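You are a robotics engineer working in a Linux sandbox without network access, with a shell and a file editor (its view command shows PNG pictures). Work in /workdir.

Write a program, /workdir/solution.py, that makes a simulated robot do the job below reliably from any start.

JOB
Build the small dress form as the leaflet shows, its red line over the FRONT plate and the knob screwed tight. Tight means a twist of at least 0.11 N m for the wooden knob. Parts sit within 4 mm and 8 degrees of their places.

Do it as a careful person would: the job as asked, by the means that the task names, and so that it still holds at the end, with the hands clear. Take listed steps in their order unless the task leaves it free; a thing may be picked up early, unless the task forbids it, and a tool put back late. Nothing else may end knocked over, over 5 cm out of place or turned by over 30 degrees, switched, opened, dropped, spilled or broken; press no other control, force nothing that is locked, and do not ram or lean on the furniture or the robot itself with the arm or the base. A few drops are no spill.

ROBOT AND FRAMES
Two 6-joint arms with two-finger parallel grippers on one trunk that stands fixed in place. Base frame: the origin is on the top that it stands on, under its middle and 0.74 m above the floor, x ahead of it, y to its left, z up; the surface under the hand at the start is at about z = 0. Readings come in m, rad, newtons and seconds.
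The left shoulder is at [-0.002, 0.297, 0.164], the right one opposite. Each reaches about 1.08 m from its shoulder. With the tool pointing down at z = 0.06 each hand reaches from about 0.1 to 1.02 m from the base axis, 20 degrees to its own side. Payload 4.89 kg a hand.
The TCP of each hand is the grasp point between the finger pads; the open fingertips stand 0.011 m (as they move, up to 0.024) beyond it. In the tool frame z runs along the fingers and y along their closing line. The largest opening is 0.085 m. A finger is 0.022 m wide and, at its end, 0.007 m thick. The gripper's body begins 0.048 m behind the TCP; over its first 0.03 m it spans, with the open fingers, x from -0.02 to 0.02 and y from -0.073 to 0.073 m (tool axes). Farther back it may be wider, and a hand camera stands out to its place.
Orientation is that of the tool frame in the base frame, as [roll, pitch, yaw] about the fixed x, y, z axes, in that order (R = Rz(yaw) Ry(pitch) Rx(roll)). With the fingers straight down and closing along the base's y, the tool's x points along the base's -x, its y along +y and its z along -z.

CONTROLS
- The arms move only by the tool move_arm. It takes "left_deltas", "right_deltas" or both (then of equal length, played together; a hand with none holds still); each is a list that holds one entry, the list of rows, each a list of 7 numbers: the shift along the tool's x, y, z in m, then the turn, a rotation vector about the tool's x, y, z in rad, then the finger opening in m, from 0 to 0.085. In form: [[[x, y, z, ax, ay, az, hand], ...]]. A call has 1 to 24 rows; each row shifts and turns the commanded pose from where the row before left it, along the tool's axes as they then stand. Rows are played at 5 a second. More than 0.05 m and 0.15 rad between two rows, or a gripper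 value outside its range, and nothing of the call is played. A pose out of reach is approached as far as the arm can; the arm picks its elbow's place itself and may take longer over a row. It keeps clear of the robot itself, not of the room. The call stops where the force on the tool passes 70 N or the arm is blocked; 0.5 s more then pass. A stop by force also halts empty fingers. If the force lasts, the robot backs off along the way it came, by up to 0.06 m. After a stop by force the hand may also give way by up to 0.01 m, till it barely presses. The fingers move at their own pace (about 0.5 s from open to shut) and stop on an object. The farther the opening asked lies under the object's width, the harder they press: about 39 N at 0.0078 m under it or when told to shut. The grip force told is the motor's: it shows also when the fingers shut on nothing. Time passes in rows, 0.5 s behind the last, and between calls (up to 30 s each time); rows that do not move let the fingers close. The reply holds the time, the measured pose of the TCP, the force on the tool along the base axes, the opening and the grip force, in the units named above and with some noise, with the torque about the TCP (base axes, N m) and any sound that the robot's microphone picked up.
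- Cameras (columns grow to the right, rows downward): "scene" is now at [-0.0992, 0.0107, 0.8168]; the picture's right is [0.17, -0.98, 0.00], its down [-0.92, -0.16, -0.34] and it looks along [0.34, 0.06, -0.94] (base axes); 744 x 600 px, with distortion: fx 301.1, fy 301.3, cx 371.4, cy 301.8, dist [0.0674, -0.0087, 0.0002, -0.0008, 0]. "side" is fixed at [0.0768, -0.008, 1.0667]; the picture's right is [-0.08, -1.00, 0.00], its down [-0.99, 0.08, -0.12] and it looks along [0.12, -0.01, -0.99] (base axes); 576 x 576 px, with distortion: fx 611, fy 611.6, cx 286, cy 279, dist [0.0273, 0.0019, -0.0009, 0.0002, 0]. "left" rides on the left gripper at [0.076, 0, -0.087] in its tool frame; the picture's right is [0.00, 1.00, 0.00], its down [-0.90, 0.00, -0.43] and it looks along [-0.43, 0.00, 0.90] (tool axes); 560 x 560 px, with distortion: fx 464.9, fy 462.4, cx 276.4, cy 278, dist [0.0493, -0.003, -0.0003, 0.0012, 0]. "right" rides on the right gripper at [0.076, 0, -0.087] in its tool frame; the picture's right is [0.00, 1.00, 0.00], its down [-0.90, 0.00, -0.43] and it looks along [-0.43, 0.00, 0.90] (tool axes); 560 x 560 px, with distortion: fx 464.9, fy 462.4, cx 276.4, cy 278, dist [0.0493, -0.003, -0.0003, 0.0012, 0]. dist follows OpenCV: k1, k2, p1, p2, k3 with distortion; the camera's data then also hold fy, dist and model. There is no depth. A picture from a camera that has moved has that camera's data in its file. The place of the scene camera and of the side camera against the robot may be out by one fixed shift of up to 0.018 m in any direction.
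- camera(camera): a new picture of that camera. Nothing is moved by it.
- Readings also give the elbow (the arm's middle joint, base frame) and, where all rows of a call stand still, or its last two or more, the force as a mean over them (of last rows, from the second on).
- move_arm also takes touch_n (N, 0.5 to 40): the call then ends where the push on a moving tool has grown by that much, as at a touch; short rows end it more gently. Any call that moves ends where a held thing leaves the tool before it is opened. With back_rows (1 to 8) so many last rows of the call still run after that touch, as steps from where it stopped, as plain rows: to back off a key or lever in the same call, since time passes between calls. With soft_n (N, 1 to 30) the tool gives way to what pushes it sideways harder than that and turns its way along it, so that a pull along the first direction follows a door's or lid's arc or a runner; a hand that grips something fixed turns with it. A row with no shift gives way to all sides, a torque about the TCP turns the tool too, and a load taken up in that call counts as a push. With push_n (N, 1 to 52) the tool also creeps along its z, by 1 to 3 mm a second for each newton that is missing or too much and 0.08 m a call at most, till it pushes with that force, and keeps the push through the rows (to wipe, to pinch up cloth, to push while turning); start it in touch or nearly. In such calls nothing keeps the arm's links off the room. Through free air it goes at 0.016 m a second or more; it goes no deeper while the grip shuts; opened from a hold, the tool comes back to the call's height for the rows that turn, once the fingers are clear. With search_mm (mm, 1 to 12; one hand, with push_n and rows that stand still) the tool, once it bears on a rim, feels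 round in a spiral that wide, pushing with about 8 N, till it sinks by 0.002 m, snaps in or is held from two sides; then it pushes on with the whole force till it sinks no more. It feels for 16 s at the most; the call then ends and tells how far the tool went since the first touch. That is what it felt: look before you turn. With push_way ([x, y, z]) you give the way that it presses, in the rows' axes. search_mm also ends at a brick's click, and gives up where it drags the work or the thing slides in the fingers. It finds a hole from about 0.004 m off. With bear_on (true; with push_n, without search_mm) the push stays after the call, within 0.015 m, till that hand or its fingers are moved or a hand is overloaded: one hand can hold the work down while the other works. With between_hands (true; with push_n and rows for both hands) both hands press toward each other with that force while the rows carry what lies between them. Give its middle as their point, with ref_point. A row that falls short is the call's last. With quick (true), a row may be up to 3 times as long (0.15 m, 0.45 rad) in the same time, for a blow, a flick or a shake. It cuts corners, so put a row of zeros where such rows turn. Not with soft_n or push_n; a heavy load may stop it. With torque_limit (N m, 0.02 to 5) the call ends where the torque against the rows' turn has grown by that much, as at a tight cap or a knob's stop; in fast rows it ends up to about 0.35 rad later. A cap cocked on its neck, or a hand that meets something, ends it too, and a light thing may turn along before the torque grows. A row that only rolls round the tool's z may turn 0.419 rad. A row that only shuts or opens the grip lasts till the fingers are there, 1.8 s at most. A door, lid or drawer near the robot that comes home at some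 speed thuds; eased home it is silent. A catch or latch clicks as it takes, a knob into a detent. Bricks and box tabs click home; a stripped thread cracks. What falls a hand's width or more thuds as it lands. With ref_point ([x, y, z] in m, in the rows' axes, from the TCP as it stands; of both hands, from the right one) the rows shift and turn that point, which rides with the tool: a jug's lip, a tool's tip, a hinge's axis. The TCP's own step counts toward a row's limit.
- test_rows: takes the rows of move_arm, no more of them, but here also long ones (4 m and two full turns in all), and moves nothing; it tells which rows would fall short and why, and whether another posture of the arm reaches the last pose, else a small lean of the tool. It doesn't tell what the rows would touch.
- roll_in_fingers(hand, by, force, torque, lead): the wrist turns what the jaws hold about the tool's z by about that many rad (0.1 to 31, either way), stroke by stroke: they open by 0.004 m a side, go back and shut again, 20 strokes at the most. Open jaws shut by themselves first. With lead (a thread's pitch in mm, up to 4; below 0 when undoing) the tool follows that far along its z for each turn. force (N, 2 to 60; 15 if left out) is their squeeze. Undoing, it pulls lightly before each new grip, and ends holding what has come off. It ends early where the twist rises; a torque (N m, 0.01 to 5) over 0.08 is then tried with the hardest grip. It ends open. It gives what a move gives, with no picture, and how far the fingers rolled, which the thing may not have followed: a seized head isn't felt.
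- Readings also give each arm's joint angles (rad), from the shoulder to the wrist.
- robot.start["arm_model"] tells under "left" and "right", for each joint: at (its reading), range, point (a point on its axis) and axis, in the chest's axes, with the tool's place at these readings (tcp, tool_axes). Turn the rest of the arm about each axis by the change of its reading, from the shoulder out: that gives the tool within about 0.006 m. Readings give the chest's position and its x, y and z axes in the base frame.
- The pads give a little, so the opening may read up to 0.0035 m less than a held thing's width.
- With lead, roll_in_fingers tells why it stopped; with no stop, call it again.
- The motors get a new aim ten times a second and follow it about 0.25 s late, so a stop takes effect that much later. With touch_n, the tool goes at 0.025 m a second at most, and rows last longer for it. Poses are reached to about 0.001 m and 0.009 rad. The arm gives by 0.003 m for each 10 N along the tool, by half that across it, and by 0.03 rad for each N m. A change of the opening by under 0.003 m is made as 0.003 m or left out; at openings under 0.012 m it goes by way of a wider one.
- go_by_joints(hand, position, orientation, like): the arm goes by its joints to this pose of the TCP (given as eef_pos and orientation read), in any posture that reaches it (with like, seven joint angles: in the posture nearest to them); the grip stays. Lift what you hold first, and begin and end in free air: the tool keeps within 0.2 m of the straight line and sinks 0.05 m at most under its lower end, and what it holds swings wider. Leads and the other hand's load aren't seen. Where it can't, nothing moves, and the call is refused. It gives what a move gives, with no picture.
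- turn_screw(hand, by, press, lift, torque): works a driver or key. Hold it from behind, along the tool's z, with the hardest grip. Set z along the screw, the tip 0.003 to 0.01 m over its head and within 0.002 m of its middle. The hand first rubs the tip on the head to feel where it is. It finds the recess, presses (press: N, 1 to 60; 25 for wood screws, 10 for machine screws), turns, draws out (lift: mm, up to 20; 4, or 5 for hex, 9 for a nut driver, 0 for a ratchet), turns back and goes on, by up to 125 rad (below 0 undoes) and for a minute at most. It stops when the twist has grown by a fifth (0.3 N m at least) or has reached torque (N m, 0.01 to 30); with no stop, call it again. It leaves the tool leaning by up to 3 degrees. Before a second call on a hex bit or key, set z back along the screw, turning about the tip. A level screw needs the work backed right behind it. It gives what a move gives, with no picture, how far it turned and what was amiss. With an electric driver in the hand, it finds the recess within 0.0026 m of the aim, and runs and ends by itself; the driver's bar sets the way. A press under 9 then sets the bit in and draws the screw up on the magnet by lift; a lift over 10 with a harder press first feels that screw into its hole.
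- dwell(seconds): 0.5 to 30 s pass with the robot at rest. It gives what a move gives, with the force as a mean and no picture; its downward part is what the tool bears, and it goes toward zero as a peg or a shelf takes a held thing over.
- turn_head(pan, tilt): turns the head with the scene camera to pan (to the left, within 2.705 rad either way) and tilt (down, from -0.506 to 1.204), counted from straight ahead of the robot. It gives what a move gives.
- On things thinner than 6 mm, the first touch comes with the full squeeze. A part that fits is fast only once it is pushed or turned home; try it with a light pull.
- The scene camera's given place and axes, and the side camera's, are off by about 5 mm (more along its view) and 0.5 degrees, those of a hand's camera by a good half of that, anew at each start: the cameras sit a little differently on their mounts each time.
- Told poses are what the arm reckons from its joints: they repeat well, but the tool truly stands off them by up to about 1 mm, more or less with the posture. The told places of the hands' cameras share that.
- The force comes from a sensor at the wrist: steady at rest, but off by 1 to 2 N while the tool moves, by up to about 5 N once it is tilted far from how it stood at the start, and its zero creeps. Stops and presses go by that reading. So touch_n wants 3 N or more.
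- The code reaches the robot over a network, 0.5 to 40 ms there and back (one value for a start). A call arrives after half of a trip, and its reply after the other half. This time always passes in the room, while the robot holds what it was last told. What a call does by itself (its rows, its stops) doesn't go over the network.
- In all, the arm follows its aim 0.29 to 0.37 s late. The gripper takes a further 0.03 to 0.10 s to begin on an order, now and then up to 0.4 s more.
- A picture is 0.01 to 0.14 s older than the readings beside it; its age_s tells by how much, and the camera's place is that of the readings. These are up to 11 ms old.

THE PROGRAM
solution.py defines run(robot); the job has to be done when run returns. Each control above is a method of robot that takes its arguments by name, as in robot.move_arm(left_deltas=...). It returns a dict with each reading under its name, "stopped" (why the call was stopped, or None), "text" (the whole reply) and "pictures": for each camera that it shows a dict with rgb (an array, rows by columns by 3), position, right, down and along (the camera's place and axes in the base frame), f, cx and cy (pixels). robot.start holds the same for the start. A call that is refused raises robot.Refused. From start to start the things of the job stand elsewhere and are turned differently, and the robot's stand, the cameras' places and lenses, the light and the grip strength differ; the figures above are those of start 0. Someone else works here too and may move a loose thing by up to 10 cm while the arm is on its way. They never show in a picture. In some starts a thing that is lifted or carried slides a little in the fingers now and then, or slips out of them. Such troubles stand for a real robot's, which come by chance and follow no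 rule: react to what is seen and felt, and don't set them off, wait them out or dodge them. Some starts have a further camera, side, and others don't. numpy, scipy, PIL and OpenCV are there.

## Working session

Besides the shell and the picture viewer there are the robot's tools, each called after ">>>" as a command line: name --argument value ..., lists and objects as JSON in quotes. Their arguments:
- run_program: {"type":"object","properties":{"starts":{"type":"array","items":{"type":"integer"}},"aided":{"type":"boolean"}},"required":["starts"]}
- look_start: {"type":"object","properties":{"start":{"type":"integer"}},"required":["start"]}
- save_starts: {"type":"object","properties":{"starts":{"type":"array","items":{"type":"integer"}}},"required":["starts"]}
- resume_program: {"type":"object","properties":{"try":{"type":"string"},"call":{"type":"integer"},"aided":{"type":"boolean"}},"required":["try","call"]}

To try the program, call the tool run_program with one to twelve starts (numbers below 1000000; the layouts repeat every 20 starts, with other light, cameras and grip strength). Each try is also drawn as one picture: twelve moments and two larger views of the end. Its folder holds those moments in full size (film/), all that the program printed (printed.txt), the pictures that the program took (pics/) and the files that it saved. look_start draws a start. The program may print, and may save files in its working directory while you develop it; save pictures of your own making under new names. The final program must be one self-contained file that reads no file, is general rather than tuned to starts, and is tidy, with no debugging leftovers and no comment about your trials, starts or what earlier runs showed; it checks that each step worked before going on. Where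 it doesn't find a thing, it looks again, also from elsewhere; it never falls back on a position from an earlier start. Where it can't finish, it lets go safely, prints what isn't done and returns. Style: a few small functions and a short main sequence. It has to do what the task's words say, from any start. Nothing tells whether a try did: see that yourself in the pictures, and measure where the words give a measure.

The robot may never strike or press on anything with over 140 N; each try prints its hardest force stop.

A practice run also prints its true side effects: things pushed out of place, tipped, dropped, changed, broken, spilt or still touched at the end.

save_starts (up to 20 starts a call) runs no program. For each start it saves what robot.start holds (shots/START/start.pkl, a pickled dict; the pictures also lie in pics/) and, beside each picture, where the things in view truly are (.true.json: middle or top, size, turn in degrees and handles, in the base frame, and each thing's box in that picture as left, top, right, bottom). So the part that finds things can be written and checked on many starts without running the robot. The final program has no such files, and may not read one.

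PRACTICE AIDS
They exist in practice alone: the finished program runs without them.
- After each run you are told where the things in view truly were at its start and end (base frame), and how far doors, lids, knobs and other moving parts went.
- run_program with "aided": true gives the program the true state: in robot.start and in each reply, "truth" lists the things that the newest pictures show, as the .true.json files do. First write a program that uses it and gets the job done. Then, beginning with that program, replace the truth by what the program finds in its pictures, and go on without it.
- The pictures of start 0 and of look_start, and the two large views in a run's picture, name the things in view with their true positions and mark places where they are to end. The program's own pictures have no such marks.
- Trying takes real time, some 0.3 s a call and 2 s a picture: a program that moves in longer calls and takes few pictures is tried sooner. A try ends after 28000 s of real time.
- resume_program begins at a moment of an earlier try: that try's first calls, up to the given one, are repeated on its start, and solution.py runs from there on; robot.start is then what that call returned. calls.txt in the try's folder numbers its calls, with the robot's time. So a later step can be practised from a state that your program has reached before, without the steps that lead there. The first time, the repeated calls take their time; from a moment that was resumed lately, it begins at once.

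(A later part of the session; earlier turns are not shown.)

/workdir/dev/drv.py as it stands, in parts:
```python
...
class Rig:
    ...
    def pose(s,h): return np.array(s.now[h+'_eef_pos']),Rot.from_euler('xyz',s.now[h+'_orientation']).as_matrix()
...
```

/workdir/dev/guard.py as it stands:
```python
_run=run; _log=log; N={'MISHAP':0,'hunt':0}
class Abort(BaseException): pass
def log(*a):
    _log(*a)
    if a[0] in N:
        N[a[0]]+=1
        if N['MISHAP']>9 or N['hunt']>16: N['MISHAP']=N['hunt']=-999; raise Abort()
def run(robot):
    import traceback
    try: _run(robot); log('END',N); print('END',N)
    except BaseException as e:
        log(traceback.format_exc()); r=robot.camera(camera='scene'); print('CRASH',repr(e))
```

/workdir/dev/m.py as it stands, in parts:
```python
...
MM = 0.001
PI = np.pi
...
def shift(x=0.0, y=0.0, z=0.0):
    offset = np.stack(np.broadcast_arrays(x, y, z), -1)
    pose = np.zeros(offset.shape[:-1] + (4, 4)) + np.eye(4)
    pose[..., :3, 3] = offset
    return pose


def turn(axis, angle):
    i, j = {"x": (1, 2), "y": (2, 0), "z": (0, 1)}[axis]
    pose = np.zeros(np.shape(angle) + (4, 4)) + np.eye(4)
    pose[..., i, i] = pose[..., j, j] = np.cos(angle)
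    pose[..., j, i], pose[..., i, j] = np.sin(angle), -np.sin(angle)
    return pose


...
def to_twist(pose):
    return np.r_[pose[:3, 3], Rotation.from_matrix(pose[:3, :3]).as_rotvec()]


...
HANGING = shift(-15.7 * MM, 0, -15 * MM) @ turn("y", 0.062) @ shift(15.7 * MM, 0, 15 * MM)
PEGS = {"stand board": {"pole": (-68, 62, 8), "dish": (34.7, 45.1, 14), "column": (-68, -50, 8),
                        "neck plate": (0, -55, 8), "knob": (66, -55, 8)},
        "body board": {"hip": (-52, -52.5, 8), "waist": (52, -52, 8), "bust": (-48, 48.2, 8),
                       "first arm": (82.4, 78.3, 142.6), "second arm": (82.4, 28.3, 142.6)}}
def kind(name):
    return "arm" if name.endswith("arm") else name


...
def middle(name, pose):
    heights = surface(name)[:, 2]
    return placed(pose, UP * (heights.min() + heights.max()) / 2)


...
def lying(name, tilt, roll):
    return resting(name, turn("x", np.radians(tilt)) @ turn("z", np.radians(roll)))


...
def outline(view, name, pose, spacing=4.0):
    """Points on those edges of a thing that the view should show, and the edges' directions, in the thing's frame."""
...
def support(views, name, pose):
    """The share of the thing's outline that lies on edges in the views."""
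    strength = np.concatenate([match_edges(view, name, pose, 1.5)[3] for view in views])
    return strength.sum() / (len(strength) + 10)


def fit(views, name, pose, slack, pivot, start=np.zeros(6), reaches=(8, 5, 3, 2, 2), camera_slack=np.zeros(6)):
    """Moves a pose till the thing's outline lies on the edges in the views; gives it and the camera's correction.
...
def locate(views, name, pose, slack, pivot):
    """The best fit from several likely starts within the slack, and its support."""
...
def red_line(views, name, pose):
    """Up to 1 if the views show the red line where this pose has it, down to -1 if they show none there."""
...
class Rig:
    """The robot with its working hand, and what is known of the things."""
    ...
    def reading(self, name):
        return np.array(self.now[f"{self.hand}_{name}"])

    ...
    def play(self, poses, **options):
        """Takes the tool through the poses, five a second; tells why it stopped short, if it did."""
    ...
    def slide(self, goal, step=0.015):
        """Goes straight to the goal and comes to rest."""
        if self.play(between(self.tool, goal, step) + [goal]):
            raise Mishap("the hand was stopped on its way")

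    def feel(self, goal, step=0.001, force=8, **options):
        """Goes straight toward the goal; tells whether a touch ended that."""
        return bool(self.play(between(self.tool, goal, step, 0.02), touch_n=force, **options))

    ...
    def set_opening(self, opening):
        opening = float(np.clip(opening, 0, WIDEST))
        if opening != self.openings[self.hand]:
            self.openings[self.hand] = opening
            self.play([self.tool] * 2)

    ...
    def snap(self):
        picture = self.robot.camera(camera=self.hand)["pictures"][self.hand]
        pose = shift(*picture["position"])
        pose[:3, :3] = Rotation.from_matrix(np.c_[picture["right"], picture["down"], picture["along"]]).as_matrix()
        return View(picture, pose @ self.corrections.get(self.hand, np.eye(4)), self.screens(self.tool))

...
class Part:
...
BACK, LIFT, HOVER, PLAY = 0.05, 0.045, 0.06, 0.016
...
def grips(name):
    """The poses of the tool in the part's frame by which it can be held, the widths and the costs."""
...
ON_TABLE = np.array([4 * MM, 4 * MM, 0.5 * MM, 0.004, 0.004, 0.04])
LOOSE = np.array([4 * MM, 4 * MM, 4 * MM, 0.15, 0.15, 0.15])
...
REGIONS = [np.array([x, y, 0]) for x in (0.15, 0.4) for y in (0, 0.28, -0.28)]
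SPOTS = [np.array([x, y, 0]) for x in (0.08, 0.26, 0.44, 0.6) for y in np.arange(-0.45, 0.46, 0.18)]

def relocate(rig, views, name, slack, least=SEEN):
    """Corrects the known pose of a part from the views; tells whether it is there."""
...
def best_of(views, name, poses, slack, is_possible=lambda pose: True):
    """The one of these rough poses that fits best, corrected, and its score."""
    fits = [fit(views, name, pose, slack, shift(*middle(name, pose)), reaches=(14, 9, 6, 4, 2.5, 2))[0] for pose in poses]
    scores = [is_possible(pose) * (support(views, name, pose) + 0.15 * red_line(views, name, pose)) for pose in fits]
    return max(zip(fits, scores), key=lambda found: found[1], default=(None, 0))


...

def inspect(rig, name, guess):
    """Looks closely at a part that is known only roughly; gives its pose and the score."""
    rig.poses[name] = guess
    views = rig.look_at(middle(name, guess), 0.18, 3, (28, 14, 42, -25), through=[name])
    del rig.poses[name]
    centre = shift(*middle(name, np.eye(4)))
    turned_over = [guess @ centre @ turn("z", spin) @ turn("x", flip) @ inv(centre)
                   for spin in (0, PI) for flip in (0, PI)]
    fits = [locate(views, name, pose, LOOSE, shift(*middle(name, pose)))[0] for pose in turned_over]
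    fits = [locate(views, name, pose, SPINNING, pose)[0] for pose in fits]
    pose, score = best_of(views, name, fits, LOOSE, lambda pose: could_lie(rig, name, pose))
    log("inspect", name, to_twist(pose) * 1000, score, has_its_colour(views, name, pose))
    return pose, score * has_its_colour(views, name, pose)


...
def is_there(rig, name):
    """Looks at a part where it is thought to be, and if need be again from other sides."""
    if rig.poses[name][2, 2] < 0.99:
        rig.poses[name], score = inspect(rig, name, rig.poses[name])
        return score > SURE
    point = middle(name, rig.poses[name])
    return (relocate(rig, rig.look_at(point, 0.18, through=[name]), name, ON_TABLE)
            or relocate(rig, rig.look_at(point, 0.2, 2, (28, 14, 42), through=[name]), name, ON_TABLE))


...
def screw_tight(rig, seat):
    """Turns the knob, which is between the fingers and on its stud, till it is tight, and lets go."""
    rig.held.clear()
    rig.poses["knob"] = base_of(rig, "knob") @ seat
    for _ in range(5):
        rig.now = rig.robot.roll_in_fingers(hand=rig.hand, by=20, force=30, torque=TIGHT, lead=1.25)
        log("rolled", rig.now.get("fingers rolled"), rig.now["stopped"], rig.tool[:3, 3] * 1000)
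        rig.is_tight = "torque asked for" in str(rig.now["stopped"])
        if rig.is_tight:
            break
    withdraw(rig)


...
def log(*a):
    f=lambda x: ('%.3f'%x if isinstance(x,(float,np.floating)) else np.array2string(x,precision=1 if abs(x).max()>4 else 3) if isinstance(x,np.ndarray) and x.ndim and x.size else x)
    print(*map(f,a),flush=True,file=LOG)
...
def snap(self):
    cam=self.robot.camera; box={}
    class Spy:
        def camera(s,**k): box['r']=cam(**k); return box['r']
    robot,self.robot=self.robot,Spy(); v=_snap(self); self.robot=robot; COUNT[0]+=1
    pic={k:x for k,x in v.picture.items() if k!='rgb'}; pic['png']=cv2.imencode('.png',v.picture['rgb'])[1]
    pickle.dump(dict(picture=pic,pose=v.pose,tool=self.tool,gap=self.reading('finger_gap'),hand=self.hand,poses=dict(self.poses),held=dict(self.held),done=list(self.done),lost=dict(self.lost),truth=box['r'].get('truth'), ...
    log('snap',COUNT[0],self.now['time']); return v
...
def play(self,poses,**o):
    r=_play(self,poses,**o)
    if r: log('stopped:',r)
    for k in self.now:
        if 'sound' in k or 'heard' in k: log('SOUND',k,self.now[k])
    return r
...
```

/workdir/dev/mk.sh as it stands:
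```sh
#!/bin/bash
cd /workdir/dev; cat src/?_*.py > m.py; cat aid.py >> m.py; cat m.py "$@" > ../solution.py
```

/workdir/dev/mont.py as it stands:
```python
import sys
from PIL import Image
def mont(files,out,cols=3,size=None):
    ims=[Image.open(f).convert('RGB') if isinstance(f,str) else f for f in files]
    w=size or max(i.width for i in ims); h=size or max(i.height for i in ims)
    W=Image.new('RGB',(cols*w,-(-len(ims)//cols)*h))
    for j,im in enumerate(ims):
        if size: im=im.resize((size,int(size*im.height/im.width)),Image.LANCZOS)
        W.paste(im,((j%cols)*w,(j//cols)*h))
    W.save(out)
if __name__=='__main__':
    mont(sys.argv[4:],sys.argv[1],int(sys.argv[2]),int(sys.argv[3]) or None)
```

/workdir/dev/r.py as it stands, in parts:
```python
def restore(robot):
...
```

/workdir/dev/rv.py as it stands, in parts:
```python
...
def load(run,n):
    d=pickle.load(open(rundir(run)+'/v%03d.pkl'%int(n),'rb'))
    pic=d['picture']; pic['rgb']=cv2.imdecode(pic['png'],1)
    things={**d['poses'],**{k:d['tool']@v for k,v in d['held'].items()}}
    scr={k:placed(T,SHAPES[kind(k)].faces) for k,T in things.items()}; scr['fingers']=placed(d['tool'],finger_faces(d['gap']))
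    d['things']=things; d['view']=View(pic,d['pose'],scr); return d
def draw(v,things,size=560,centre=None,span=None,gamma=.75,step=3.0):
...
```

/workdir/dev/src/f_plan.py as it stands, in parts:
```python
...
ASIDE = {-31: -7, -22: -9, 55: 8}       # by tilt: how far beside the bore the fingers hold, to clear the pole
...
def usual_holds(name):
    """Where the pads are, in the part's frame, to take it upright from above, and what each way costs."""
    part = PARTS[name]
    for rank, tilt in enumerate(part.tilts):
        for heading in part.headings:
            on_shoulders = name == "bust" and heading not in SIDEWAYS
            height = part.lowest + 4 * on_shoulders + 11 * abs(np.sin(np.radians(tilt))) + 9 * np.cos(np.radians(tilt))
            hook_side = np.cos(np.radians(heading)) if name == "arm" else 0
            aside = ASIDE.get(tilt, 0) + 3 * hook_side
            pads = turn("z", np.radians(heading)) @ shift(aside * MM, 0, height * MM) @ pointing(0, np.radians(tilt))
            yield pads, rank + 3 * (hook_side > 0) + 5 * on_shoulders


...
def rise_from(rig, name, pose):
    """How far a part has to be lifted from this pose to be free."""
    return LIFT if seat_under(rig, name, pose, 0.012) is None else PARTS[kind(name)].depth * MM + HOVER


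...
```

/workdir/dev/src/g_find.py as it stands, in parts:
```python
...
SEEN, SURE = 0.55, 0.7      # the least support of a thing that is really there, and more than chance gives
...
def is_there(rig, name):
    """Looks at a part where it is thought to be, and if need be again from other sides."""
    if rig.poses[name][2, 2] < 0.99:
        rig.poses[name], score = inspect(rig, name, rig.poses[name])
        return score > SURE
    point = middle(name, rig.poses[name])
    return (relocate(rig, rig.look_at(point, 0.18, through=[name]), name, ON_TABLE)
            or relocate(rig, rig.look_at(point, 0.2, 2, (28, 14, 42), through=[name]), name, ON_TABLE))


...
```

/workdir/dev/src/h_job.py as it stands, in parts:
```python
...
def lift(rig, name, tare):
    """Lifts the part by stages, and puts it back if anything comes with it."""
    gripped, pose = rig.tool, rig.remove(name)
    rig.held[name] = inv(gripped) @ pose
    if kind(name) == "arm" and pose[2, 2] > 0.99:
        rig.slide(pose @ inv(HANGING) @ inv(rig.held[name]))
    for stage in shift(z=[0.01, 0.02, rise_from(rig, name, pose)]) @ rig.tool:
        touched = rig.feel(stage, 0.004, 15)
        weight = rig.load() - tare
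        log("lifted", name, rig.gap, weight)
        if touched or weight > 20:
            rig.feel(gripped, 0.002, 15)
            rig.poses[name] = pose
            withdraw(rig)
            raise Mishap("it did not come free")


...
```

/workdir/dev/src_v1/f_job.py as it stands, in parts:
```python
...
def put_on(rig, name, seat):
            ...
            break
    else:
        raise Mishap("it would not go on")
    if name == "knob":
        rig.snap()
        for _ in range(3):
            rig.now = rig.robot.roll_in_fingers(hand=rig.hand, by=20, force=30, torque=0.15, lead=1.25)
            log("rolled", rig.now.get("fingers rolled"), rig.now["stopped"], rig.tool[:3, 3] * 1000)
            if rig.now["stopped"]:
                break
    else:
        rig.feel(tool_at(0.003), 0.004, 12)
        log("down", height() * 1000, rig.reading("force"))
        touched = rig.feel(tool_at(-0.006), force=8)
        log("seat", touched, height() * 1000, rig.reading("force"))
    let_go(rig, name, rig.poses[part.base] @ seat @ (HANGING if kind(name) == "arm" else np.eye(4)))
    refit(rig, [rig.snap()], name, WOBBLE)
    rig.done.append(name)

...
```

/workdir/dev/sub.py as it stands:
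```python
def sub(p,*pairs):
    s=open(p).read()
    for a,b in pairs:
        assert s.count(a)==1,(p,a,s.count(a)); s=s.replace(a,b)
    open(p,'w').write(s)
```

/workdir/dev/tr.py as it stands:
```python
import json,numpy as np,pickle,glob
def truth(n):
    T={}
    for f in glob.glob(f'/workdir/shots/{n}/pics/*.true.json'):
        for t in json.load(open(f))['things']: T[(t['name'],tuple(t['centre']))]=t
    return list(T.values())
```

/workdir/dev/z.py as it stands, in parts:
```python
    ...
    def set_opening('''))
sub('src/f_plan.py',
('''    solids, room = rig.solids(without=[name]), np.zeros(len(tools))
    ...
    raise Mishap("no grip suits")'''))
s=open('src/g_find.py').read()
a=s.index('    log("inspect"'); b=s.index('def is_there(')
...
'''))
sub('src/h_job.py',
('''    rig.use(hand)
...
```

```bash
cd /workdir/dev; python - <<'E'
from tr import truth
for n in range(20):
    print(n,[ (t['tilt'],t['yaw']) for t in truth(n) if t['name']=='arm'],end=' | ')
E
echo; grep "^in hand" ../runs/019_start1[67]/log.txt | cut -c9-120 | awk 'NR%2==1'; python - <<'E'
from rv import *
for r,n,k in (('19.16',86,'first arm'),('19.16',96,'second arm'),('19.17',87,'second arm'),('19.18',87,'second arm')):
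    d=load(r,n); e=load(r,n+1); print(to_twist(inv(d['poses']['body board'])@d['poses'][k])*1000, list(e['held']), [to_twist(inv(d['poses']['body board'])@e['tool']@h)*1000 for h in e['held'].values()])
E
```

```text
0 [(4, -88.0), (5, -88.0)] | 1 [(4, -97.0), (4, -97.0)] | 2 [(4, -95.0), (4, -95.0)] | 3 [(4, -91.0), (4, -91.0)] | 4 [(4, -88.0), (4, -88.0)] | 5 [(4, -86.0), (4, -86.0)] | 6 [(4, -91.0), (4, -91.0)] | 7 [(4, -76.0), (3, -76.0)] | 8 [(4, -97.0), (4, -97.0)] | 9 [(4, -89.0), (4, -89.0)] | 10 [(4, -88.0), (4, -88.0)] | 11 [(4, -92.0), (4, -92.0)] | 12 [(4, -88.0), (4, -88.0)] | 13 [(4, -63.0), (4, -63.0)] | 14 [(4, -88.0), (4, -88.0)] | 15 [(3, -96.0), (4, -96.0)] | 16 [(4, -69.0), (4, -69.0)] | 17 [(3, -89.0), (3, -89.0)] | 18 [(4, -93.0), (4, -93.0)] | 19 [(3, -101.0), (3, -101.0)] | 
019_start16/log.txt:in hand pole [-0.4 -0.   0.6 -6.6 -1.4 -0.4] 0.950
019_start16/log.txt:in hand dish [-2.   1.   1.6 41.9 14.9 -4.3] 0.857
019_start16/log.txt:in hand column [  1.2   1.3   0.2 -10.   11.6  -3.8] 0.792
019_start16/log.txt:in hand hip [ -9.4   1.7   1.    2.2 131.8  -7.8] 0.835
019_start16/log.txt:in hand hip [ 0.3 -0.2  0.3 -2.2  2.3  5.2] 0.897
019_start16/log.txt:in hand waist [ -0.2  -0.3   1.4   3.9 -49.   -1.7] 0.899
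019_start16/log.txt:in hand bust [-1.  -0.3  0.4 -2.8  7.1 -5.8] 0.844
019_start16/log.txt:in hand neck plate [ 0.047 -0.869  0.186 -1.969 -3.329  0.08 ] 0.875
019_start16/log.txt:in hand knob [ 1.262 -0.951 -1.801 -1.101 -0.777  0.13 ] 0.848
019_start16/log.txt:in hand knob [-0.124 -0.025  0.478  2.833 -2.657 -0.538] 0.883
019_start16/log.txt:in hand first arm [  0.2   0.3  -0.1  -2.7  -1.5 -16. ] 0.644
019_start16/log.txt:in hand first arm [ 0.2 -0.1  0.   0.1 -7.9 16.8] 0.628
019_start16/log.txt:in hand second arm [  -9.1    4.3    1.1 -102.7 -331.5  -48.3] 0.642
019_start16/log.txt:in hand second arm [   1.4   -0.4    1.3   -8.1 -145.5  -46. ] 0.712
019_start17/log.txt:in hand pole [ 1.13   1.208 -0.257 -0.238 -0.386 -0.809] 0.964
019_start17/log.txt:in hand dish [ 0.341  1.317  0.297 -0.039  0.669 -0.153] 0.862
019_start17/log.txt:in hand column [ 0.9  0.4  0.8 -2.1  8.6 -1.8] 0.794
019_start17/log.txt:in hand hip [ 0.7 -0.7  0.6 -4.7  1.9  6.9] 0.798
019_start17/log.txt:in hand hip [ 0.151 -0.162  0.172  1.784 -0.112 -3.11 ] 0.861
019_start17/log.txt:in hand waist [-0.174 -0.109  0.065  2.574  0.741 -2.804] 0.889
019_start17/log.txt:in hand bust [ 0.4 -0.5 -0.5 -6.6 -8.6  0.7] 0.802
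019_start17/log.txt:in hand neck plate [-0.2  0.3 -0.2 24.2  4.7  1. ] 0.860
019_start17/log.txt:in hand knob [ 0.141 -0.238 -0.299 -2.023 -0.131  0.791] 0.840
019_start17/log.txt:in hand first arm [ 0.  -0.3  0.1 -1.1 -3.3 -5.8] 0.743
019_start17/log.txt:in hand second arm [  0.   -0.4   0.6   1.8  14.1 -11.4] 0.822
[ 83.674  78.72  141.486   0.038  61.744  -0.635] ['first arm'] [array([ 82.447,  78.46 , 188.25 ,   1.834,   7.417,   7.097])]
[ 83.721  31.956 141.438  -0.51   63.585  40.153] ['second arm'] [array([ 82.374,  32.229, 186.27 ,   8.942,  13.042,  34.663])]
[ 83.991  31.436 141.61   -0.855  63.594 -15.975] ['second arm'] [array([ 82.073,  31.958, 187.356,   3.125,   6.478,  -7.246])]Traceback (most recent call last):
  File "<stdin>", line 3, in <module>
KeyError: 'second arm'
```

```bash
cd /workdir/dev; python rv.py 19.17 3 530 86:second,body@second,110,0,0,-40 87:second,body@second,90,0,0,-30 88:second@second,70,0,0,-20; cp ../pics/a.png ../pics/b.png; python rv.py 19.16 3 530 95:second,body@second,110,0,0,-40 96:second,body@second,90,0,0,-30 97:second@second,70,0,0,-20; python - <<'E'
from PIL import Image
a,b=Image.open('../pics/a.png'),Image.open('../pics/b.png'); c=Image.new('RGB',(max(a.width,b.width),a.height+b.height)); c.paste(b,(0,0)); c.paste(a,(0,b.height)); c.save('../pics/a.png')
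E
```

```text
(no output)
```

View /workdir/pics/a.png

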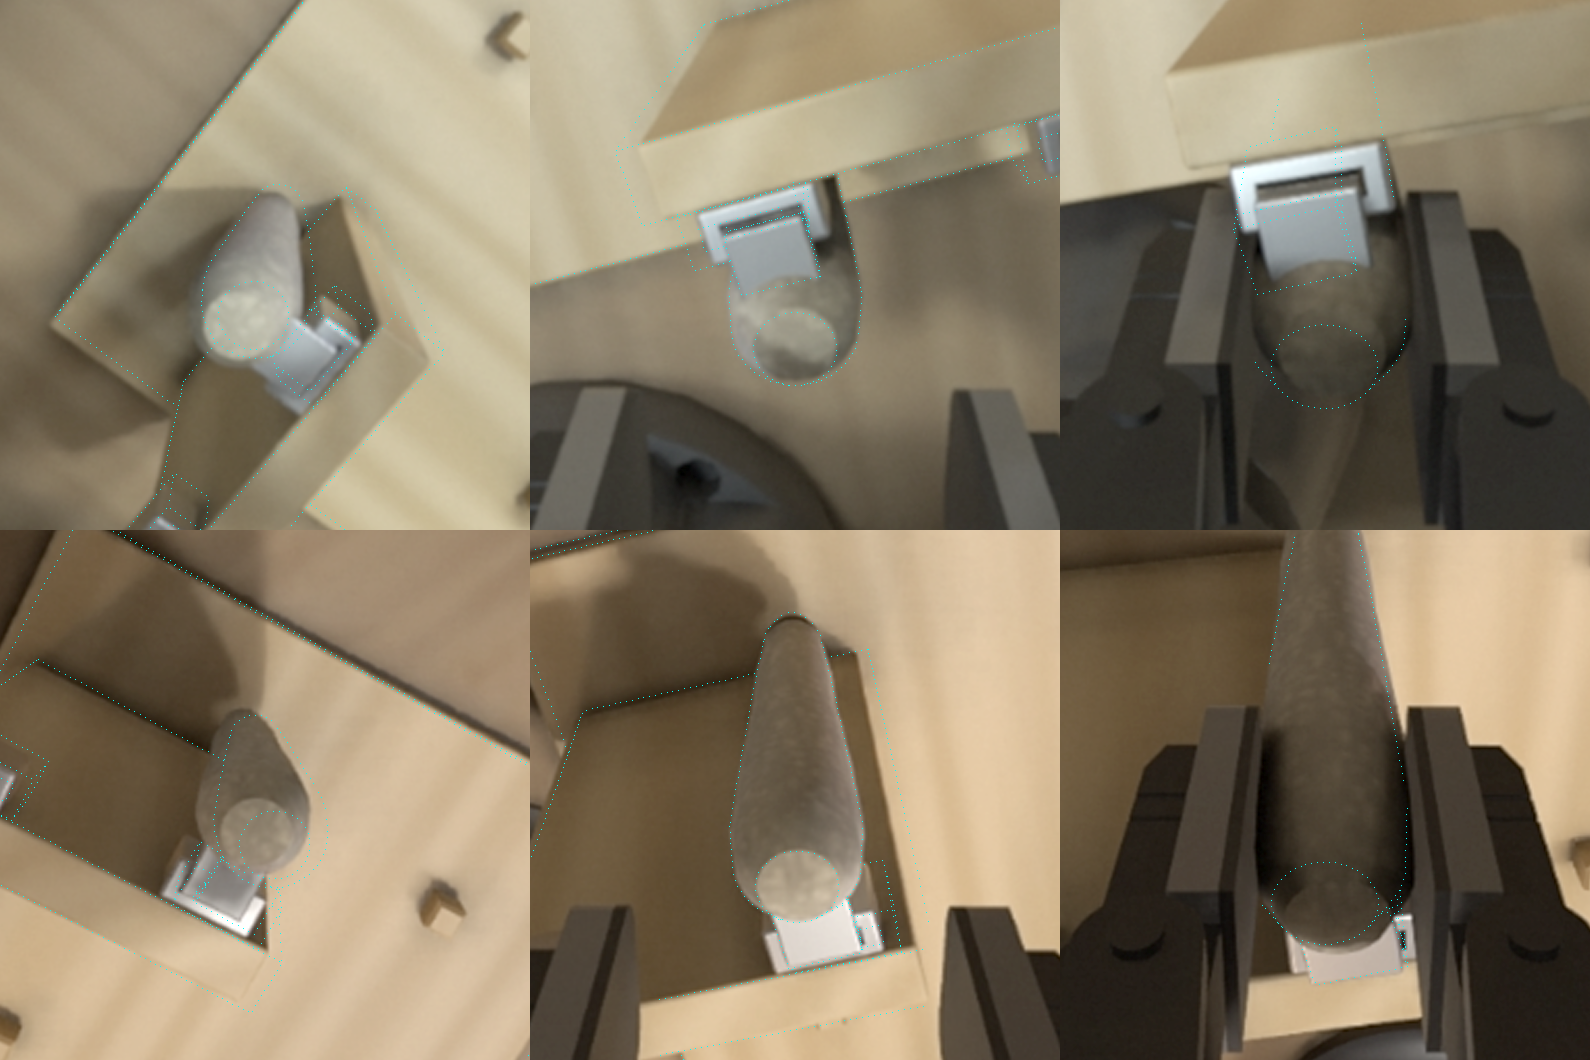

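```bash
cd /workdir/dev; cat > e8.py <<'E'
def run(robot):
    rig=restore(robot); name='second arm'; tools,widths,costs=grips('arm')
    g=np.argmin([norm(rig.poses[name]@T@shift(z=-BACK)-rig.tool) for T in tools]); in_part,width=tools[g],widths[g]
    def board():
        t=robot.camera(camera='left')['truth']; t=t['things'] if isinstance(t,dict) else t
        b=[x for x in t if x['name']=='body parts board']; a=[x for x in t if x['name']=='arm' and x['centre'][2]<.13]
        return (np.r_[np.array(b[0]['centre'])*1000,b[0]['yaw'],b[0]['tilt'],a[0]['yaw']] if b else np.zeros(6))
    for rep in range(3):
      for off in (0,1,2,3,4,5,6,7,8):
            b0=board(); relocate(rig,[rig.snap()],name,ON_TABLE); pose=rig.poses[name]
            tare=rig.load(); sign=np.sign(in_part[0,0])
            goal=pose@in_part@shift(x=sign*(off-3)*MM); rig.feel(goal,0.004,7); e1=to_twist(inv(goal)@rig.tool)[:3]*1000
            rig.set_opening(width-0.012)
            held=inv(rig.tool)@pose; T0=pose@inv(HANGING)@inv(held); gripped=rig.tool
            rig.slide(T0)
            rig.feel(shift(z=.01)@T0,.004,15); w=rig.load()-tare; b1=board()
            log('aside',off,'%.1f'%(off+sign*e1[0]),'w',w,'gap %.1f'%(rig.gap*1000),'board',np.round(b1-b0,1))
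            rig.feel(shift(z=.0005)@T0,.002,15); rig.set_opening(width+PLAY); rig.feel(pose@in_part@shift(z=-BACK),0.005,10)
E
./mk.sh r.py e8.py
```

```text
(no output)
```

>>> resume_program --try "019_start16" --call 431 --aided true

```text
start 16: the program ran to its end; ended at 1499 s after 324 calls; force stops 0; side effects: none; picture: runs/022_start16/film.png
truly, at the start (base frame, m): iron foot middle [0.139, 0.008, 0.019], turned -93.0 degrees; square pole middle [0.175, 0.295, 0.131], turned -92.0 degrees; pin dish middle [0.155, 0.193, 0.021], turned -92.0 degrees; wooden column middle [0.063, 0.299, 0.029], turned -92.0 degrees; hip piece middle [0.091, -0.182, 0.033], turned -69.0 degrees; waist piece middle [0.126, -0.28, 0.022], turned -69.0 degrees; bust piece middle [0.181, -0.151, 0.046], turned -71.0 degrees; neck plate middle [0.056, 0.231, 0.013], turned -92.0 degrees; arm middle [0.21, -0.273, 0.083], turned -69.0 degrees; arm middle [0.256, -0.256, 0.083], turned -69.0 degrees; wooden knob middle [0.054, 0.165, 0.022], turned -92.0 degrees; dress form leaflet middle [0.386, -0.008, 0.133], turned -99.0 degrees; body parts board middle [0.156, -0.212, 0.067], turned -69.0 degrees
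truly, at the end (base frame, m): iron foot middle [0.139, 0.008, 0.019], turned -93.0 degrees; pin dish middle [0.139, 0.007, 0.044], turned -94.0 degrees; hip piece middle [0.141, 0.007, 0.109], turned -94.0 degrees; waist piece middle [0.139, 0.007, 0.148], turned -94.0 degrees; bust piece middle [0.136, 0.007, 0.2], turned -94.0 degrees; neck plate middle [0.139, 0.007, 0.243], turned -94.0 degrees; arm middle [0.228, -0.269, 0.083], turned -75.0 degrees; arm middle [0.143, 0.06, 0.159], turned 85.0 degrees; wooden knob middle [0.139, 0.006, 0.262], turned -153.0 degrees; body parts board middle [0.182, -0.202, 0.067], turned -75.0 degrees; dress form leaflet middle [0.402, 0.001, 0.133], turned -96.0 degrees
```

```bash
cd /workdir/runs; grep "^aside" 022_start16/log.txt | sort -k3 -n | cut -c1-150
```

```text
aside 0 -0.7 w 2.900 gap 20.7 board [ 4. -1.  6.  0.  3. -5.]
aside 0 -0.5 w 2.600 gap 20.7 board [ 6.  0.  7. -3.  3. -8.]
aside 1 0.3 w 2.100 gap 20.7 board [ 5. -1.  6. -2.  3. -7.]
aside 0 0.5 w 3.100 gap 20.7 board [ 4.  1.  7. -2.  3. -7.]
aside 1 1.3 w 2.200 gap 20.7 board [ 3. -1.  6.  0.  3. -4.]
aside 1 1.3 w 3.200 gap 20.7 board [ 3. -2.  5.  0.  3. -5.]
aside 2 1.9 w 2.500 gap 20.7 board [ 3. -2.  6. -1.  3. -5.]
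aside 2 2.0 w 4.200 gap 20.7 board [ 4. -1.  6. -1.  3. -5.]
aside 2 2.3 w 0.400 gap 20.4 board [ 1.  1.  0.  0.  0. -3.]
aside 3 3.4 w 0.500 gap 20.4 board [ 2.  0.  0.  0.  0. -3.]
aside 3 3.5 w 0.400 gap 20.4 board [ 0.  0.  0.  0.  0. -1.]
aside 4 3.8 w -0.200 gap 20.4 board [ 0.  0.  0. -1.  0. -1.]
aside 3 4.0 w 0.400 gap 20.4 board [0. 0. 0. 1. 0. 1.]
aside 4 4.1 w -0.800 gap 20.4 board [ 0. -1.  0.  0.  0.  0.]
aside 4 4.7 w 0.000 gap 20.7 board [-1.  0.  0.  0.  0.  2.]
aside 5 4.7 w 1.000 gap 20.4 board [0. 0. 0. 0. 0. 0.]
aside 5 5.3 w 0.800 gap 20.4 board [1. 0. 0. 0. 0. 2.]
aside 6 6.1 w 0.200 gap 20.4 board [0. 0. 0. 1. 0. 1.]
aside 5 6.2 w 0.600 gap 20.4 board [0. 0. 0. 0. 0. 0.]
aside 7 6.2 w -0.300 gap 20.4 board [0. 0. 0. 0. 0. 0.]
aside 6 6.5 w -0.600 gap 20.4 board [0. 0. 0. 0. 0. 1.]
aside 6 6.8 w -0.200 gap 20.4 board [1. 0. 0. 0. 0. 1.]
aside 8 7.3 w -0.500 gap 20.7 board [0. 0. 0. 1. 0. 3.]
aside 7 7.4 w -0.200 gap 20.4 board [0. 0. 0. 0. 0. 0.]
aside 8 7.4 w -0.100 gap 20.4 board [0. 0. 0. 0. 0. 1.]
aside 7 7.7 w 0.200 gap 20.4 board [ 0. -1.  0.  0.  0.  0.]
aside 8 8.6 w 0.100 gap 20.4 board [0. 0. 0. 0. 0. 0.]
```

```bash
cd /workdir/dev; export OMP_NUM_THREADS=1; python - <<'E'
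from sub import sub
sub('src/f_plan.py',("aside = ASIDE.get(tilt, 0) + 3 * hook_side","aside = ASIDE.get(tilt, 0) + 6 * hook_side      # the pads must not pinch the hook's bracket"))
sub('src/h_job.py',("shift(z=[0.01, 0.02, rise_from(rig, name, pose)])","shift(z=[0.01, rise_from(rig, name, pose)])"),
("weight > 20:","weight > (1.9 if kind(name) == \"arm\" else 3.2):"))
E
./mk.sh guard.py; cat > t31.py <<'E'
from rv import *
import time
ds=[load('19.3',n) for n in (75,76,77)]; views=[d['view'] for d in ds]; guess=ds[0]['poses']['knob']; name='knob'
c=middle(name,guess)
res=[]
for rest in [lying(name,0,0),lying(name,180,0)]+[turn('z',a)@lying(name,t,0) for a in np.arange(8)*PI/4 for t in (90,)]:
    t=time.time(); p=shift(*c-middle(name,rest))@rest
    p,s=locate(views,name,p,LOOSE,shift(*middle(name,p))); p,s=best_of(views,name,[p],LOOSE)
    print(p[:3,2],middle(name,p)*1000,'%.3f'%s,'%.1fs'%(time.time()-t)); res.append((s,p))
res.sort(key=lambda r:-r[0])
mont([draw(v,{name:p},450,c,0.06) for _,p in (res[0],res[-1]) for v in views],'../pics/a.png',3)
E
python t31.py
```

```text
[0.005 0.202 0.979] [ 87.794 103.584  12.457] 0.775 1.0s
[-0.129 -0.236 -0.963] [ 87.918 104.261  14.409] 0.581 0.9s
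[-0.101 -0.945  0.31 ] [ 87.831 104.061  13.759] 0.646 0.9s
[ 0.829 -0.557 -0.047] [ 87.959 103.605  12.133] 0.528 0.7s
[0.887 0.127 0.444] [ 87.527 103.787  13.69 ] 0.632 0.9s
[0.432 0.616 0.659] [ 87.374 103.366  13.519] 0.731 0.9s
[-0.122  0.991  0.047] [ 87.362 103.694  14.364] 0.653 0.9s
[-0.976  0.207  0.063] [ 88.112 103.964  13.974] 0.848 0.9s
[-0.977  0.204  0.062] [ 88.123 103.957  13.961] 0.851 0.9s
[-0.689 -0.574  0.442] [ 88.1   104.282  13.187] 0.664 0.8s
```

View /workdir/pics/a.png

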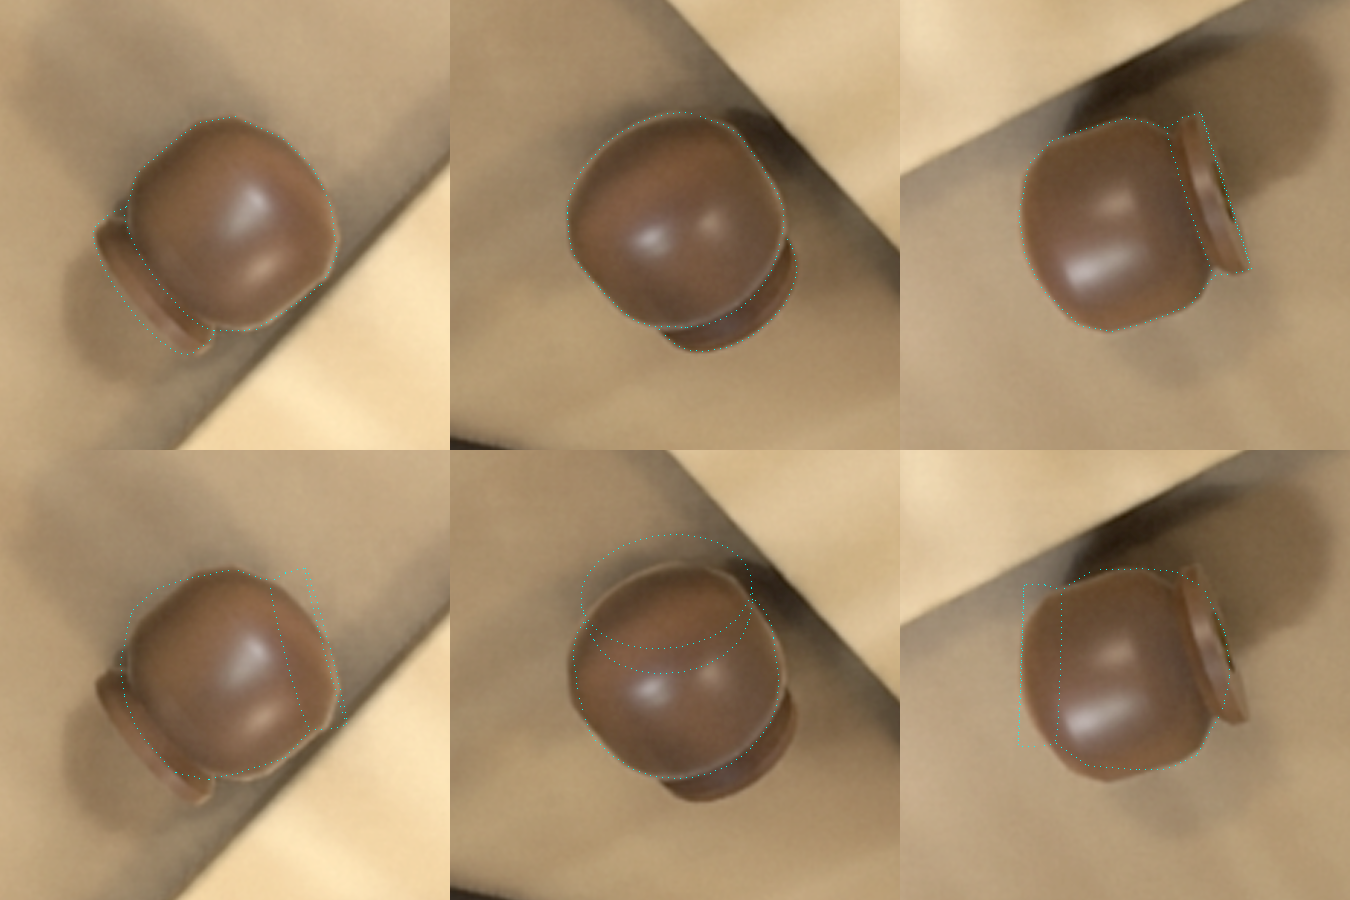

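```bash
cd /workdir/dev; export OMP_NUM_THREADS=1; grep -h "^rolled" ../runs/019*/log.txt | cut -d' ' -f3- | sed 's/\[.*//' | sort | uniq -c; grep -n -B1 "^inspect" ../runs/01[489]*/log.txt | grep -v "^--" | cut -c9-140 | awk 'NR%2==1{a=$1" "$2} NR%2==0{print a, $2,$3,$(NF-1),$NF}' | grep True | awk '$(NF-1)>0.5'
```

```text
     14 None 
      1 the grip shut on nothing 
      4 the jaws are shut, and hold nothing 
      7 the twist at the wrist rose to the torque asked for 
018_start0/log.txt-73-snap 25 bust [ 0.923 True
018_start0/log.txt-237-snap 64 bust [ 0.984 True
018_start0/log.txt-259-snap 69 bust [ 0.972 True
018_start1/log.txt-333-snap 84 first arm 0.557 True
018_start1/log.txt-352-snap 88 first arm 0.525 True
018_start1/log.txt-376-snap 98 first arm 0.572 True
018_start1/log.txt-390-snap 101 first arm 0.580 True
018_start1/log.txt-404-snap 104 first arm 0.510 True
018_start1/log.txt-416-snap 109 first arm 0.577 True
018_start1/log.txt-442-snap 117 first arm 0.532 True
018_start1/log.txt-466-snap 127 first arm 0.524 True
019_start13/log.txt-173-snap 49 column [ 0.795 True
019_start13/log.txt-197-snap 54 column [ 0.763 True
019_start13/log.txt-221-snap 59 column [ 0.775 True
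019_start2/log.txt-203-snap 51 hip [ 0.889 True
019_start3/log.txt-330-snap 77 knob [ 0.773 True
```

```bash
cd /workdir/dev; export OMP_NUM_THREADS=1; python - <<'E'
from sub import sub
sub('src/g_find.py',
('''    """The one of these rough poses that fits best, corrected, and its score."""
    fits = [fit(views, name, pose, slack, shift(*middle(name, pose)), reaches=(14, 9, 6, 4, 2.5, 2))[0] for pose in poses]
    scores = [is_possible(pose) * (support(views, name, pose) + 0.15 * red_line(views, name, pose)) for pose in fits]
    return max(zip(fits, scores), key=lambda found: found[1], default=(None, 0))
''','''    """The one of these rough poses that accounts for the most edges, corrected, and its score."""
    found = []
    for pose in poses:
        pose = fit(views, name, pose, slack, shift(*middle(name, pose)), reaches=(14, 9, 6, 4, 2.5, 2))[0]
        score = is_possible(pose) * (support(views, name, pose) + 0.15 * red_line(views, name, pose))
        found.append((max(score - 0.4, 0) * sum(len(outline(view, name, pose)[0]) for view in views), pose, score))
    return max(found, key=lambda item: item[0], default=(0, None, 0))[1:]
'''),
('''    centre = shift(*middle(name, np.eye(4)))
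    turned_over = [guess @ centre @ turn("z", spin) @ turn("x", flip) @ inv(centre)
                   for spin in (0, PI) for flip in (0, PI)]
    fits = [locate(views, name, pose, LOOSE, shift(*middle(name, pose)))[0] for pose in turned_over]
''','''    fits = [locate(views, name, pose, LOOSE, shift(*middle(name, pose)))[0] for pose in look_alikes(name, guess)]
'''),
('''def inspect(rig, name, guess):
''','''def look_alikes(name, pose):
    """The poses for which this one could be mistaken: the part turned over, or the round knob turned any way."""
    if name == "knob":
        turns = [turn("z", k * PI / 4) @ turn("x", PI / 2) for k in range(8)] + [np.eye(4), turn("x", PI)]
    else:
        turns = [pose @ turn("z", spin) @ turn("x", flip) for spin in (0, PI) for flip in (0, PI)]
    return [shift(*middle(name, pose) - middle(name, other)) @ other for other in turns]


def inspect(rig, name, guess):
'''),
("for y in np.arange(-0.45, 0.46, 0.18)]","for y in np.arange(-0.45, 0.82, 0.18)]"),
('''    if rig.poses[name][2, 2] < 0.99:
        rig.poses[name], score''','''    if not any(name in rig.loads[board] for board in PEGS):
        rig.poses[name], score'''))
sub('src/h_job.py',('''        if rig.is_tight:
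            break
''','''        if rig.now["stopped"]:
            break
'''))
E
./mk.sh guard.py; cat > t31.py <<'E'
from rv import *
import m
for run,n,name in (('19.3',77,'knob'),('18.0',25,'bust'),('18.0',64,'bust'),('19.13',49,'column'),('19.13',54,'column'),('19.13',59,'column'),('19.2',51,'hip')):
    ds=[load(run,k) for k in (n-2,n-1,n)]; views=[d['view'] for d in ds]; guess=ds[0]['poses'][name]
    class R: start={}
    rig=Rig(R); rig.poses=dict(ds[0]['poses']); rig.look_at=lambda *a,**k: views
    inspect(rig,name,guess)
E
python t31.py;  grep -h "^inspect" ../runs/018_start0/log.txt ../runs/019_start{13,2}/log.txt
```

```text
inspect knob [  101.8   101.1    13.1  1114.5 -1284.  -1441.6] 0.852 True
inspect bust [  245.9   -88.4    27.2  -888.7   880.9 -1300.2] 0.923 True
inspect bust [  247.    -88.3    27.2  -896.3   876.6 -1295.5] 0.984 True
inspect column [  195.3    94.4    14.3 -2052.8  -831.9 -2207.3] 0.795 True
inspect column [  229.8    69.8    14.  -1872.    155.5 -1701.3] 0.763 True
inspect column [  259.6  -132.8    14.6 -1094.1  1161.9   499.5] 0.775 True
inspect hip [ 201.7  375.6   -0.1    3.2    9.1 -102.1] 0.889 True
inspect bust [  245.9   -88.4    27.2  -888.7   880.9 -1300.2] 0.923 True
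inspect bust [  247.    -88.3    27.2  -896.3   876.6 -1295.5] 0.984 True
inspect bust [  280.5  -320.     24.3  -770.3  1762.3 -1648.1] 0.972 True
inspect column [   64.1   171.9    51.4 -1717.5  2525.1  -214.3] 0.000 True
inspect column [   70.3   153.     51.1 -2370.8 -1275.8  -152.5] 0.000 True
inspect column [  195.3    94.4    14.3 -2052.8  -831.9 -2207.3] 0.795 True
inspect column [  229.8    69.8    14.  -1872.    155.5 -1701.3] 0.763 True
inspect column [  259.6  -132.8    14.6 -1094.1  1161.9   499.5] 0.775 True
inspect hip [ 201.7  375.6   -0.1    3.2    9.1 -102.1] 0.889 True
```

```bash
cd /workdir/dev; export OMP_NUM_THREADS=1; python - <<'E'
from sub import sub
sub('src/g_find.py',("        return score > SURE\n","        return score > SEEN + 0.07\n"))
E
sed -n '/===== knob/,/===== first/p' ../runs/019_start1/log.txt | grep -v "^travel" | cut -c1-120; grep -n "roll_in" -A4 ../runs/019_start1/calls.txt | tail -8
```

```text
===== knob 651.100
snap 70 655.200
relocate knob [ 0.374  1.007 -0.081  0.387  0.467 -0.444] 0.869 True
plan knob 6 83
take knob left [   -0.     -0.     30.3 -1993.   2428.5     0. ] 0.027
snap 71 662.400
relocate knob [-0.133 -0.406 -0.053  0.159  0.016 -0.786] 0.852 True
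gap 0.027 30.7 [0.4 0.4 1.6]
lifted knob 0.027 0.400
lifted knob 0.027 0.300
lifted knob 0.027 0.500
snap 72 675.800
peep [48 51 48 10 17 48 51 52 60 54 46  0  0 43 54 69 62] [1 1 1 1 1 1 1 1 1 1 1 1 1 1 1 1 1]
snap 73 680.400
in hand knob [-1.3  0.1  0.2  4.7  0.2  0. ] 0.883
base pole [ 0.2 -0.2  0.   6.4  3.7  0.9] 0.840
snap 74 684.300
in hand knob [-0.2 -0.1  0.1 -7.   1.6  0.1] 0.863
base pole [ 0.3 -0.6 -0.1  5.4  3.4 -1.1] 0.877
stopped: stopped in row 12 (left hand): the force on the tool changed by as much as was asked; the commanded pose now li
try (0, 0) 0.000 True 7.802 [-0.2 -0.8  2.5]
rolled 18.151 None [145.7  16.5 284.5]
rolled 15.708 None [145.   16.1 281.4]
rolled 3.787 the twist at the wrist rose to the torque asked for [145.6  17.  280.9]
snap 75 858.000
snap 76 861.100
relocate knob [1.2 0.1 0.  6.8 7.3 6.5] 0.922 True
seated knob [1.2 0.1 0.  6.8 7.3 6.5] 0 0
===== first arm 861.100
313:313 754.6 s roll_in_fingers
314:314 816.9 s roll_in_fingers
315:315 851.2 s roll_in_fingers
316-316 852.4 s move_arm
317-317 855.1 s move_arm
318-318 856.8 s move_arm
319-319 858.0 s move_arm
```

```bash
cd /workdir/dev; cat > e9.py <<'E'
def run(robot):
    rig=Rig(robot); rig.hand='left'; rig.openings['left']=rig.gap; log('gap',rig.gap)
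    def M(s=1):
        rig.now=robot.dwell(seconds=s); return rig.reading('moment')[2]
    def yaw():
        t=robot.camera(camera='left')['truth']; t=t['things'] if isinstance(t,dict) else t
        return [(x['name'][:6],x['yaw'],x['centre'][2]) for x in t if x['name'] in('wooden knob','square pole','neck plate','iron foot')]
    m0=np.mean([M() for _ in range(3)]); log(yaw())
    rig.set_opening(0); T=rig.tool; log('gripped',M()-m0,rig.reading('grasp_force'),yaw())
    for a in np.arange(1,26)*-0.03:
        rig.play([T@turn('z',a)]*2); log('%.2f'%a,'%.0f'%((M()-m0)*1000),yaw())
E
./mk.sh e9.py
```

```text
(no output)
```

>>> resume_program --try "019_start1" --call 315 --aided true

```text
start 1: the program ran to its end; ended at 924 s after 82 calls; force stops 0; side effects: form knob is still touched; picture: runs/023_start1/film.png
truly, at the start (base frame, m): iron foot middle [0.146, 0.018, 0.019], turned -83.0 degrees; square pole middle [0.177, 0.29, 0.131], turned -92.0 degrees; pin dish middle [0.157, 0.188, 0.021], turned -92.0 degrees; wooden column middle [0.065, 0.294, 0.029], turned -92.0 degrees; hip piece middle [0.098, -0.129, 0.033], turned -97.0 degrees; waist piece middle [0.084, -0.232, 0.022], turned -97.0 degrees; bust piece middle [0.192, -0.144, 0.046], turned -97.0 degrees; neck plate middle [0.058, 0.226, 0.013], turned -92.0 degrees; arm middle [0.162, -0.266, 0.083], turned -97.0 degrees; arm middle [0.211, -0.272, 0.083], turned -97.0 degrees; wooden knob middle [0.056, 0.16, 0.022], turned -92.0 degrees; dress form leaflet middle [0.374, -0.011, 0.133], turned -83.0 degrees; body parts board middle [0.141, -0.187, 0.067], turned -97.0 degrees
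truly, at the end (base frame, m): iron foot middle [0.145, 0.018, 0.019], turned -83.0 degrees; square pole middle [0.144, 0.018, 0.135], turned -80.0 degrees; pin dish middle [0.145, 0.018, 0.044], turned -83.0 degrees; wooden column middle [0.145, 0.018, 0.063], turned 9.0 degrees; hip piece middle [0.146, 0.018, 0.109], turned -80.0 degrees; waist piece middle [0.144, 0.018, 0.148], turned -81.0 degrees; bust piece middle [0.14, 0.017, 0.2], turned -81.0 degrees; neck plate middle [0.143, 0.017, 0.243], turned -170.0 degrees; arm middle [0.162, -0.265, 0.083], turned -97.0 degrees; arm middle [0.211, -0.271, 0.083], turned -97.0 degrees; wooden knob middle [0.143, 0.018, 0.262], turned -111.0 degrees; dress form leaflet middle [0.374, -0.011, 0.133], turned -83.0 degrees; body parts board middle [0.142, -0.186, 0.067], turned -97.0 degrees; stand parts board middle [0.114, 0.224, 0.017], turned -92.0 degrees
```

```bash
cd /workdir/runs; cut -c1-150 023_start1/log.txt
```

```text
gap 0.041
[('iron f', -83.0, 0.019), ('square', -83.0, 0.135), ('neck p', -174.0, 0.243), ('wooden', -144.0, 0.262)]
gripped 0.003 30.8 [('iron f', -83.0, 0.019), ('square', -83.0, 0.135), ('neck p', -174.0, 0.243), ('wooden', -144.0, 0.262)]
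-0.03 -7 [('iron f', -83.0, 0.019), ('square', -81.0, 0.135), ('neck p', -174.0, 0.243), ('wooden', -142.0, 0.262)]
-0.06 -77 [('iron f', -83.0, 0.019), ('square', -80.0, 0.135), ('neck p', -173.0, 0.243), ('wooden', -140.0, 0.262)]
-0.09 -197 [('iron f', -83.0, 0.019), ('square', -79.0, 0.135), ('neck p', -173.0, 0.243), ('wooden', -139.0, 0.262)]
-0.12 -197 [('iron f', -83.0, 0.019), ('square', -79.0, 0.135), ('neck p', -173.0, 0.243), ('wooden', -137.0, 0.262)]
-0.15 -197 [('iron f', -83.0, 0.019), ('square', -79.0, 0.135), ('neck p', -173.0, 0.243), ('wooden', -135.0, 0.262)]
-0.18 -197 [('iron f', -83.0, 0.019), ('square', -79.0, 0.135), ('neck p', -173.0, 0.243), ('wooden', -134.0, 0.262)]
-0.21 -197 [('iron f', -83.0, 0.019), ('square', -79.0, 0.135), ('neck p', -173.0, 0.243), ('wooden', -134.0, 0.262)]
-0.24 -187 [('iron f', -83.0, 0.019), ('square', -79.0, 0.135), ('neck p', -173.0, 0.243), ('wooden', -134.0, 0.262)]
-0.27 -137 [('iron f', -83.0, 0.019), ('square', -79.0, 0.135), ('neck p', -173.0, 0.243), ('wooden', -135.0, 0.262)]
-0.30 -167 [('iron f', -83.0, 0.019), ('square', -79.0, 0.135), ('neck p', -173.0, 0.243), ('wooden', -134.0, 0.262)]
-0.33 -207 [('iron f', -83.0, 0.019), ('square', -79.0, 0.135), ('neck p', -172.0, 0.243), ('wooden', -134.0, 0.262)]
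-0.36 -187 [('iron f', -83.0, 0.019), ('square', -79.0, 0.135), ('neck p', -172.0, 0.243), ('wooden', -132.0, 0.262)]
-0.39 -187 [('iron f', -83.0, 0.019), ('square', -79.0, 0.135), ('neck p', -172.0, 0.243), ('wooden', -131.0, 0.262)]
-0.42 -167 [('iron f', -83.0, 0.019), ('square', -79.0, 0.135), ('neck p', -172.0, 0.243), ('wooden', -129.0, 0.262)]
-0.45 -147 [('iron f', -83.0, 0.019), ('square', -79.0, 0.135), ('neck p', -172.0, 0.243), ('wooden', -128.0, 0.262)]
-0.48 -147 [('iron f', -83.0, 0.019), ('square', -79.0, 0.135), ('neck p', -172.0, 0.243), ('wooden', -126.0, 0.262)]
-0.51 -137 [('iron f', -83.0, 0.019), ('square', -79.0, 0.135), ('neck p', -171.0, 0.243), ('wooden', -124.0, 0.262)]
-0.54 -117 [('iron f', -83.0, 0.019), ('square', -79.0, 0.135), ('neck p', -171.0, 0.243), ('wooden', -123.0, 0.262)]
-0.57 -107 [('iron f', -83.0, 0.019), ('square', -79.0, 0.135), ('neck p', -171.0, 0.243), ('wooden', -121.0, 0.262)]
-0.60 -97 [('iron f', -83.0, 0.019), ('square', -79.0, 0.135), ('neck p', -171.0, 0.243), ('wooden', -119.0, 0.262)]
-0.63 -67 [('iron f', -83.0, 0.019), ('square', -79.0, 0.135), ('neck p', -171.0, 0.243), ('wooden', -117.0, 0.262)]
-0.66 -57 [('iron f', -83.0, 0.019), ('square', -80.0, 0.135), ('neck p', -171.0, 0.243), ('wooden', -116.0, 0.262)]
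-0.69 -47 [('iron f', -83.0, 0.019), ('square', -80.0, 0.135), ('neck p', -170.0, 0.243), ('wooden', -114.0, 0.262)]
-0.72 -37 [('iron f', -83.0, 0.019), ('square', -80.0, 0.135), ('neck p', -170.0, 0.243), ('wooden', -112.0, 0.262)]
-0.75 -47 [('iron f', -83.0, 0.019), ('square', -80.0, 0.135), ('neck p', -170.0, 0.243), ('wooden', -111.0, 0.262)]
```

```bash
cd /workdir/dev; ./mk.sh guard.py; rm -rf src_v3; cp -r src src_v3
```

```text
(no output)
```

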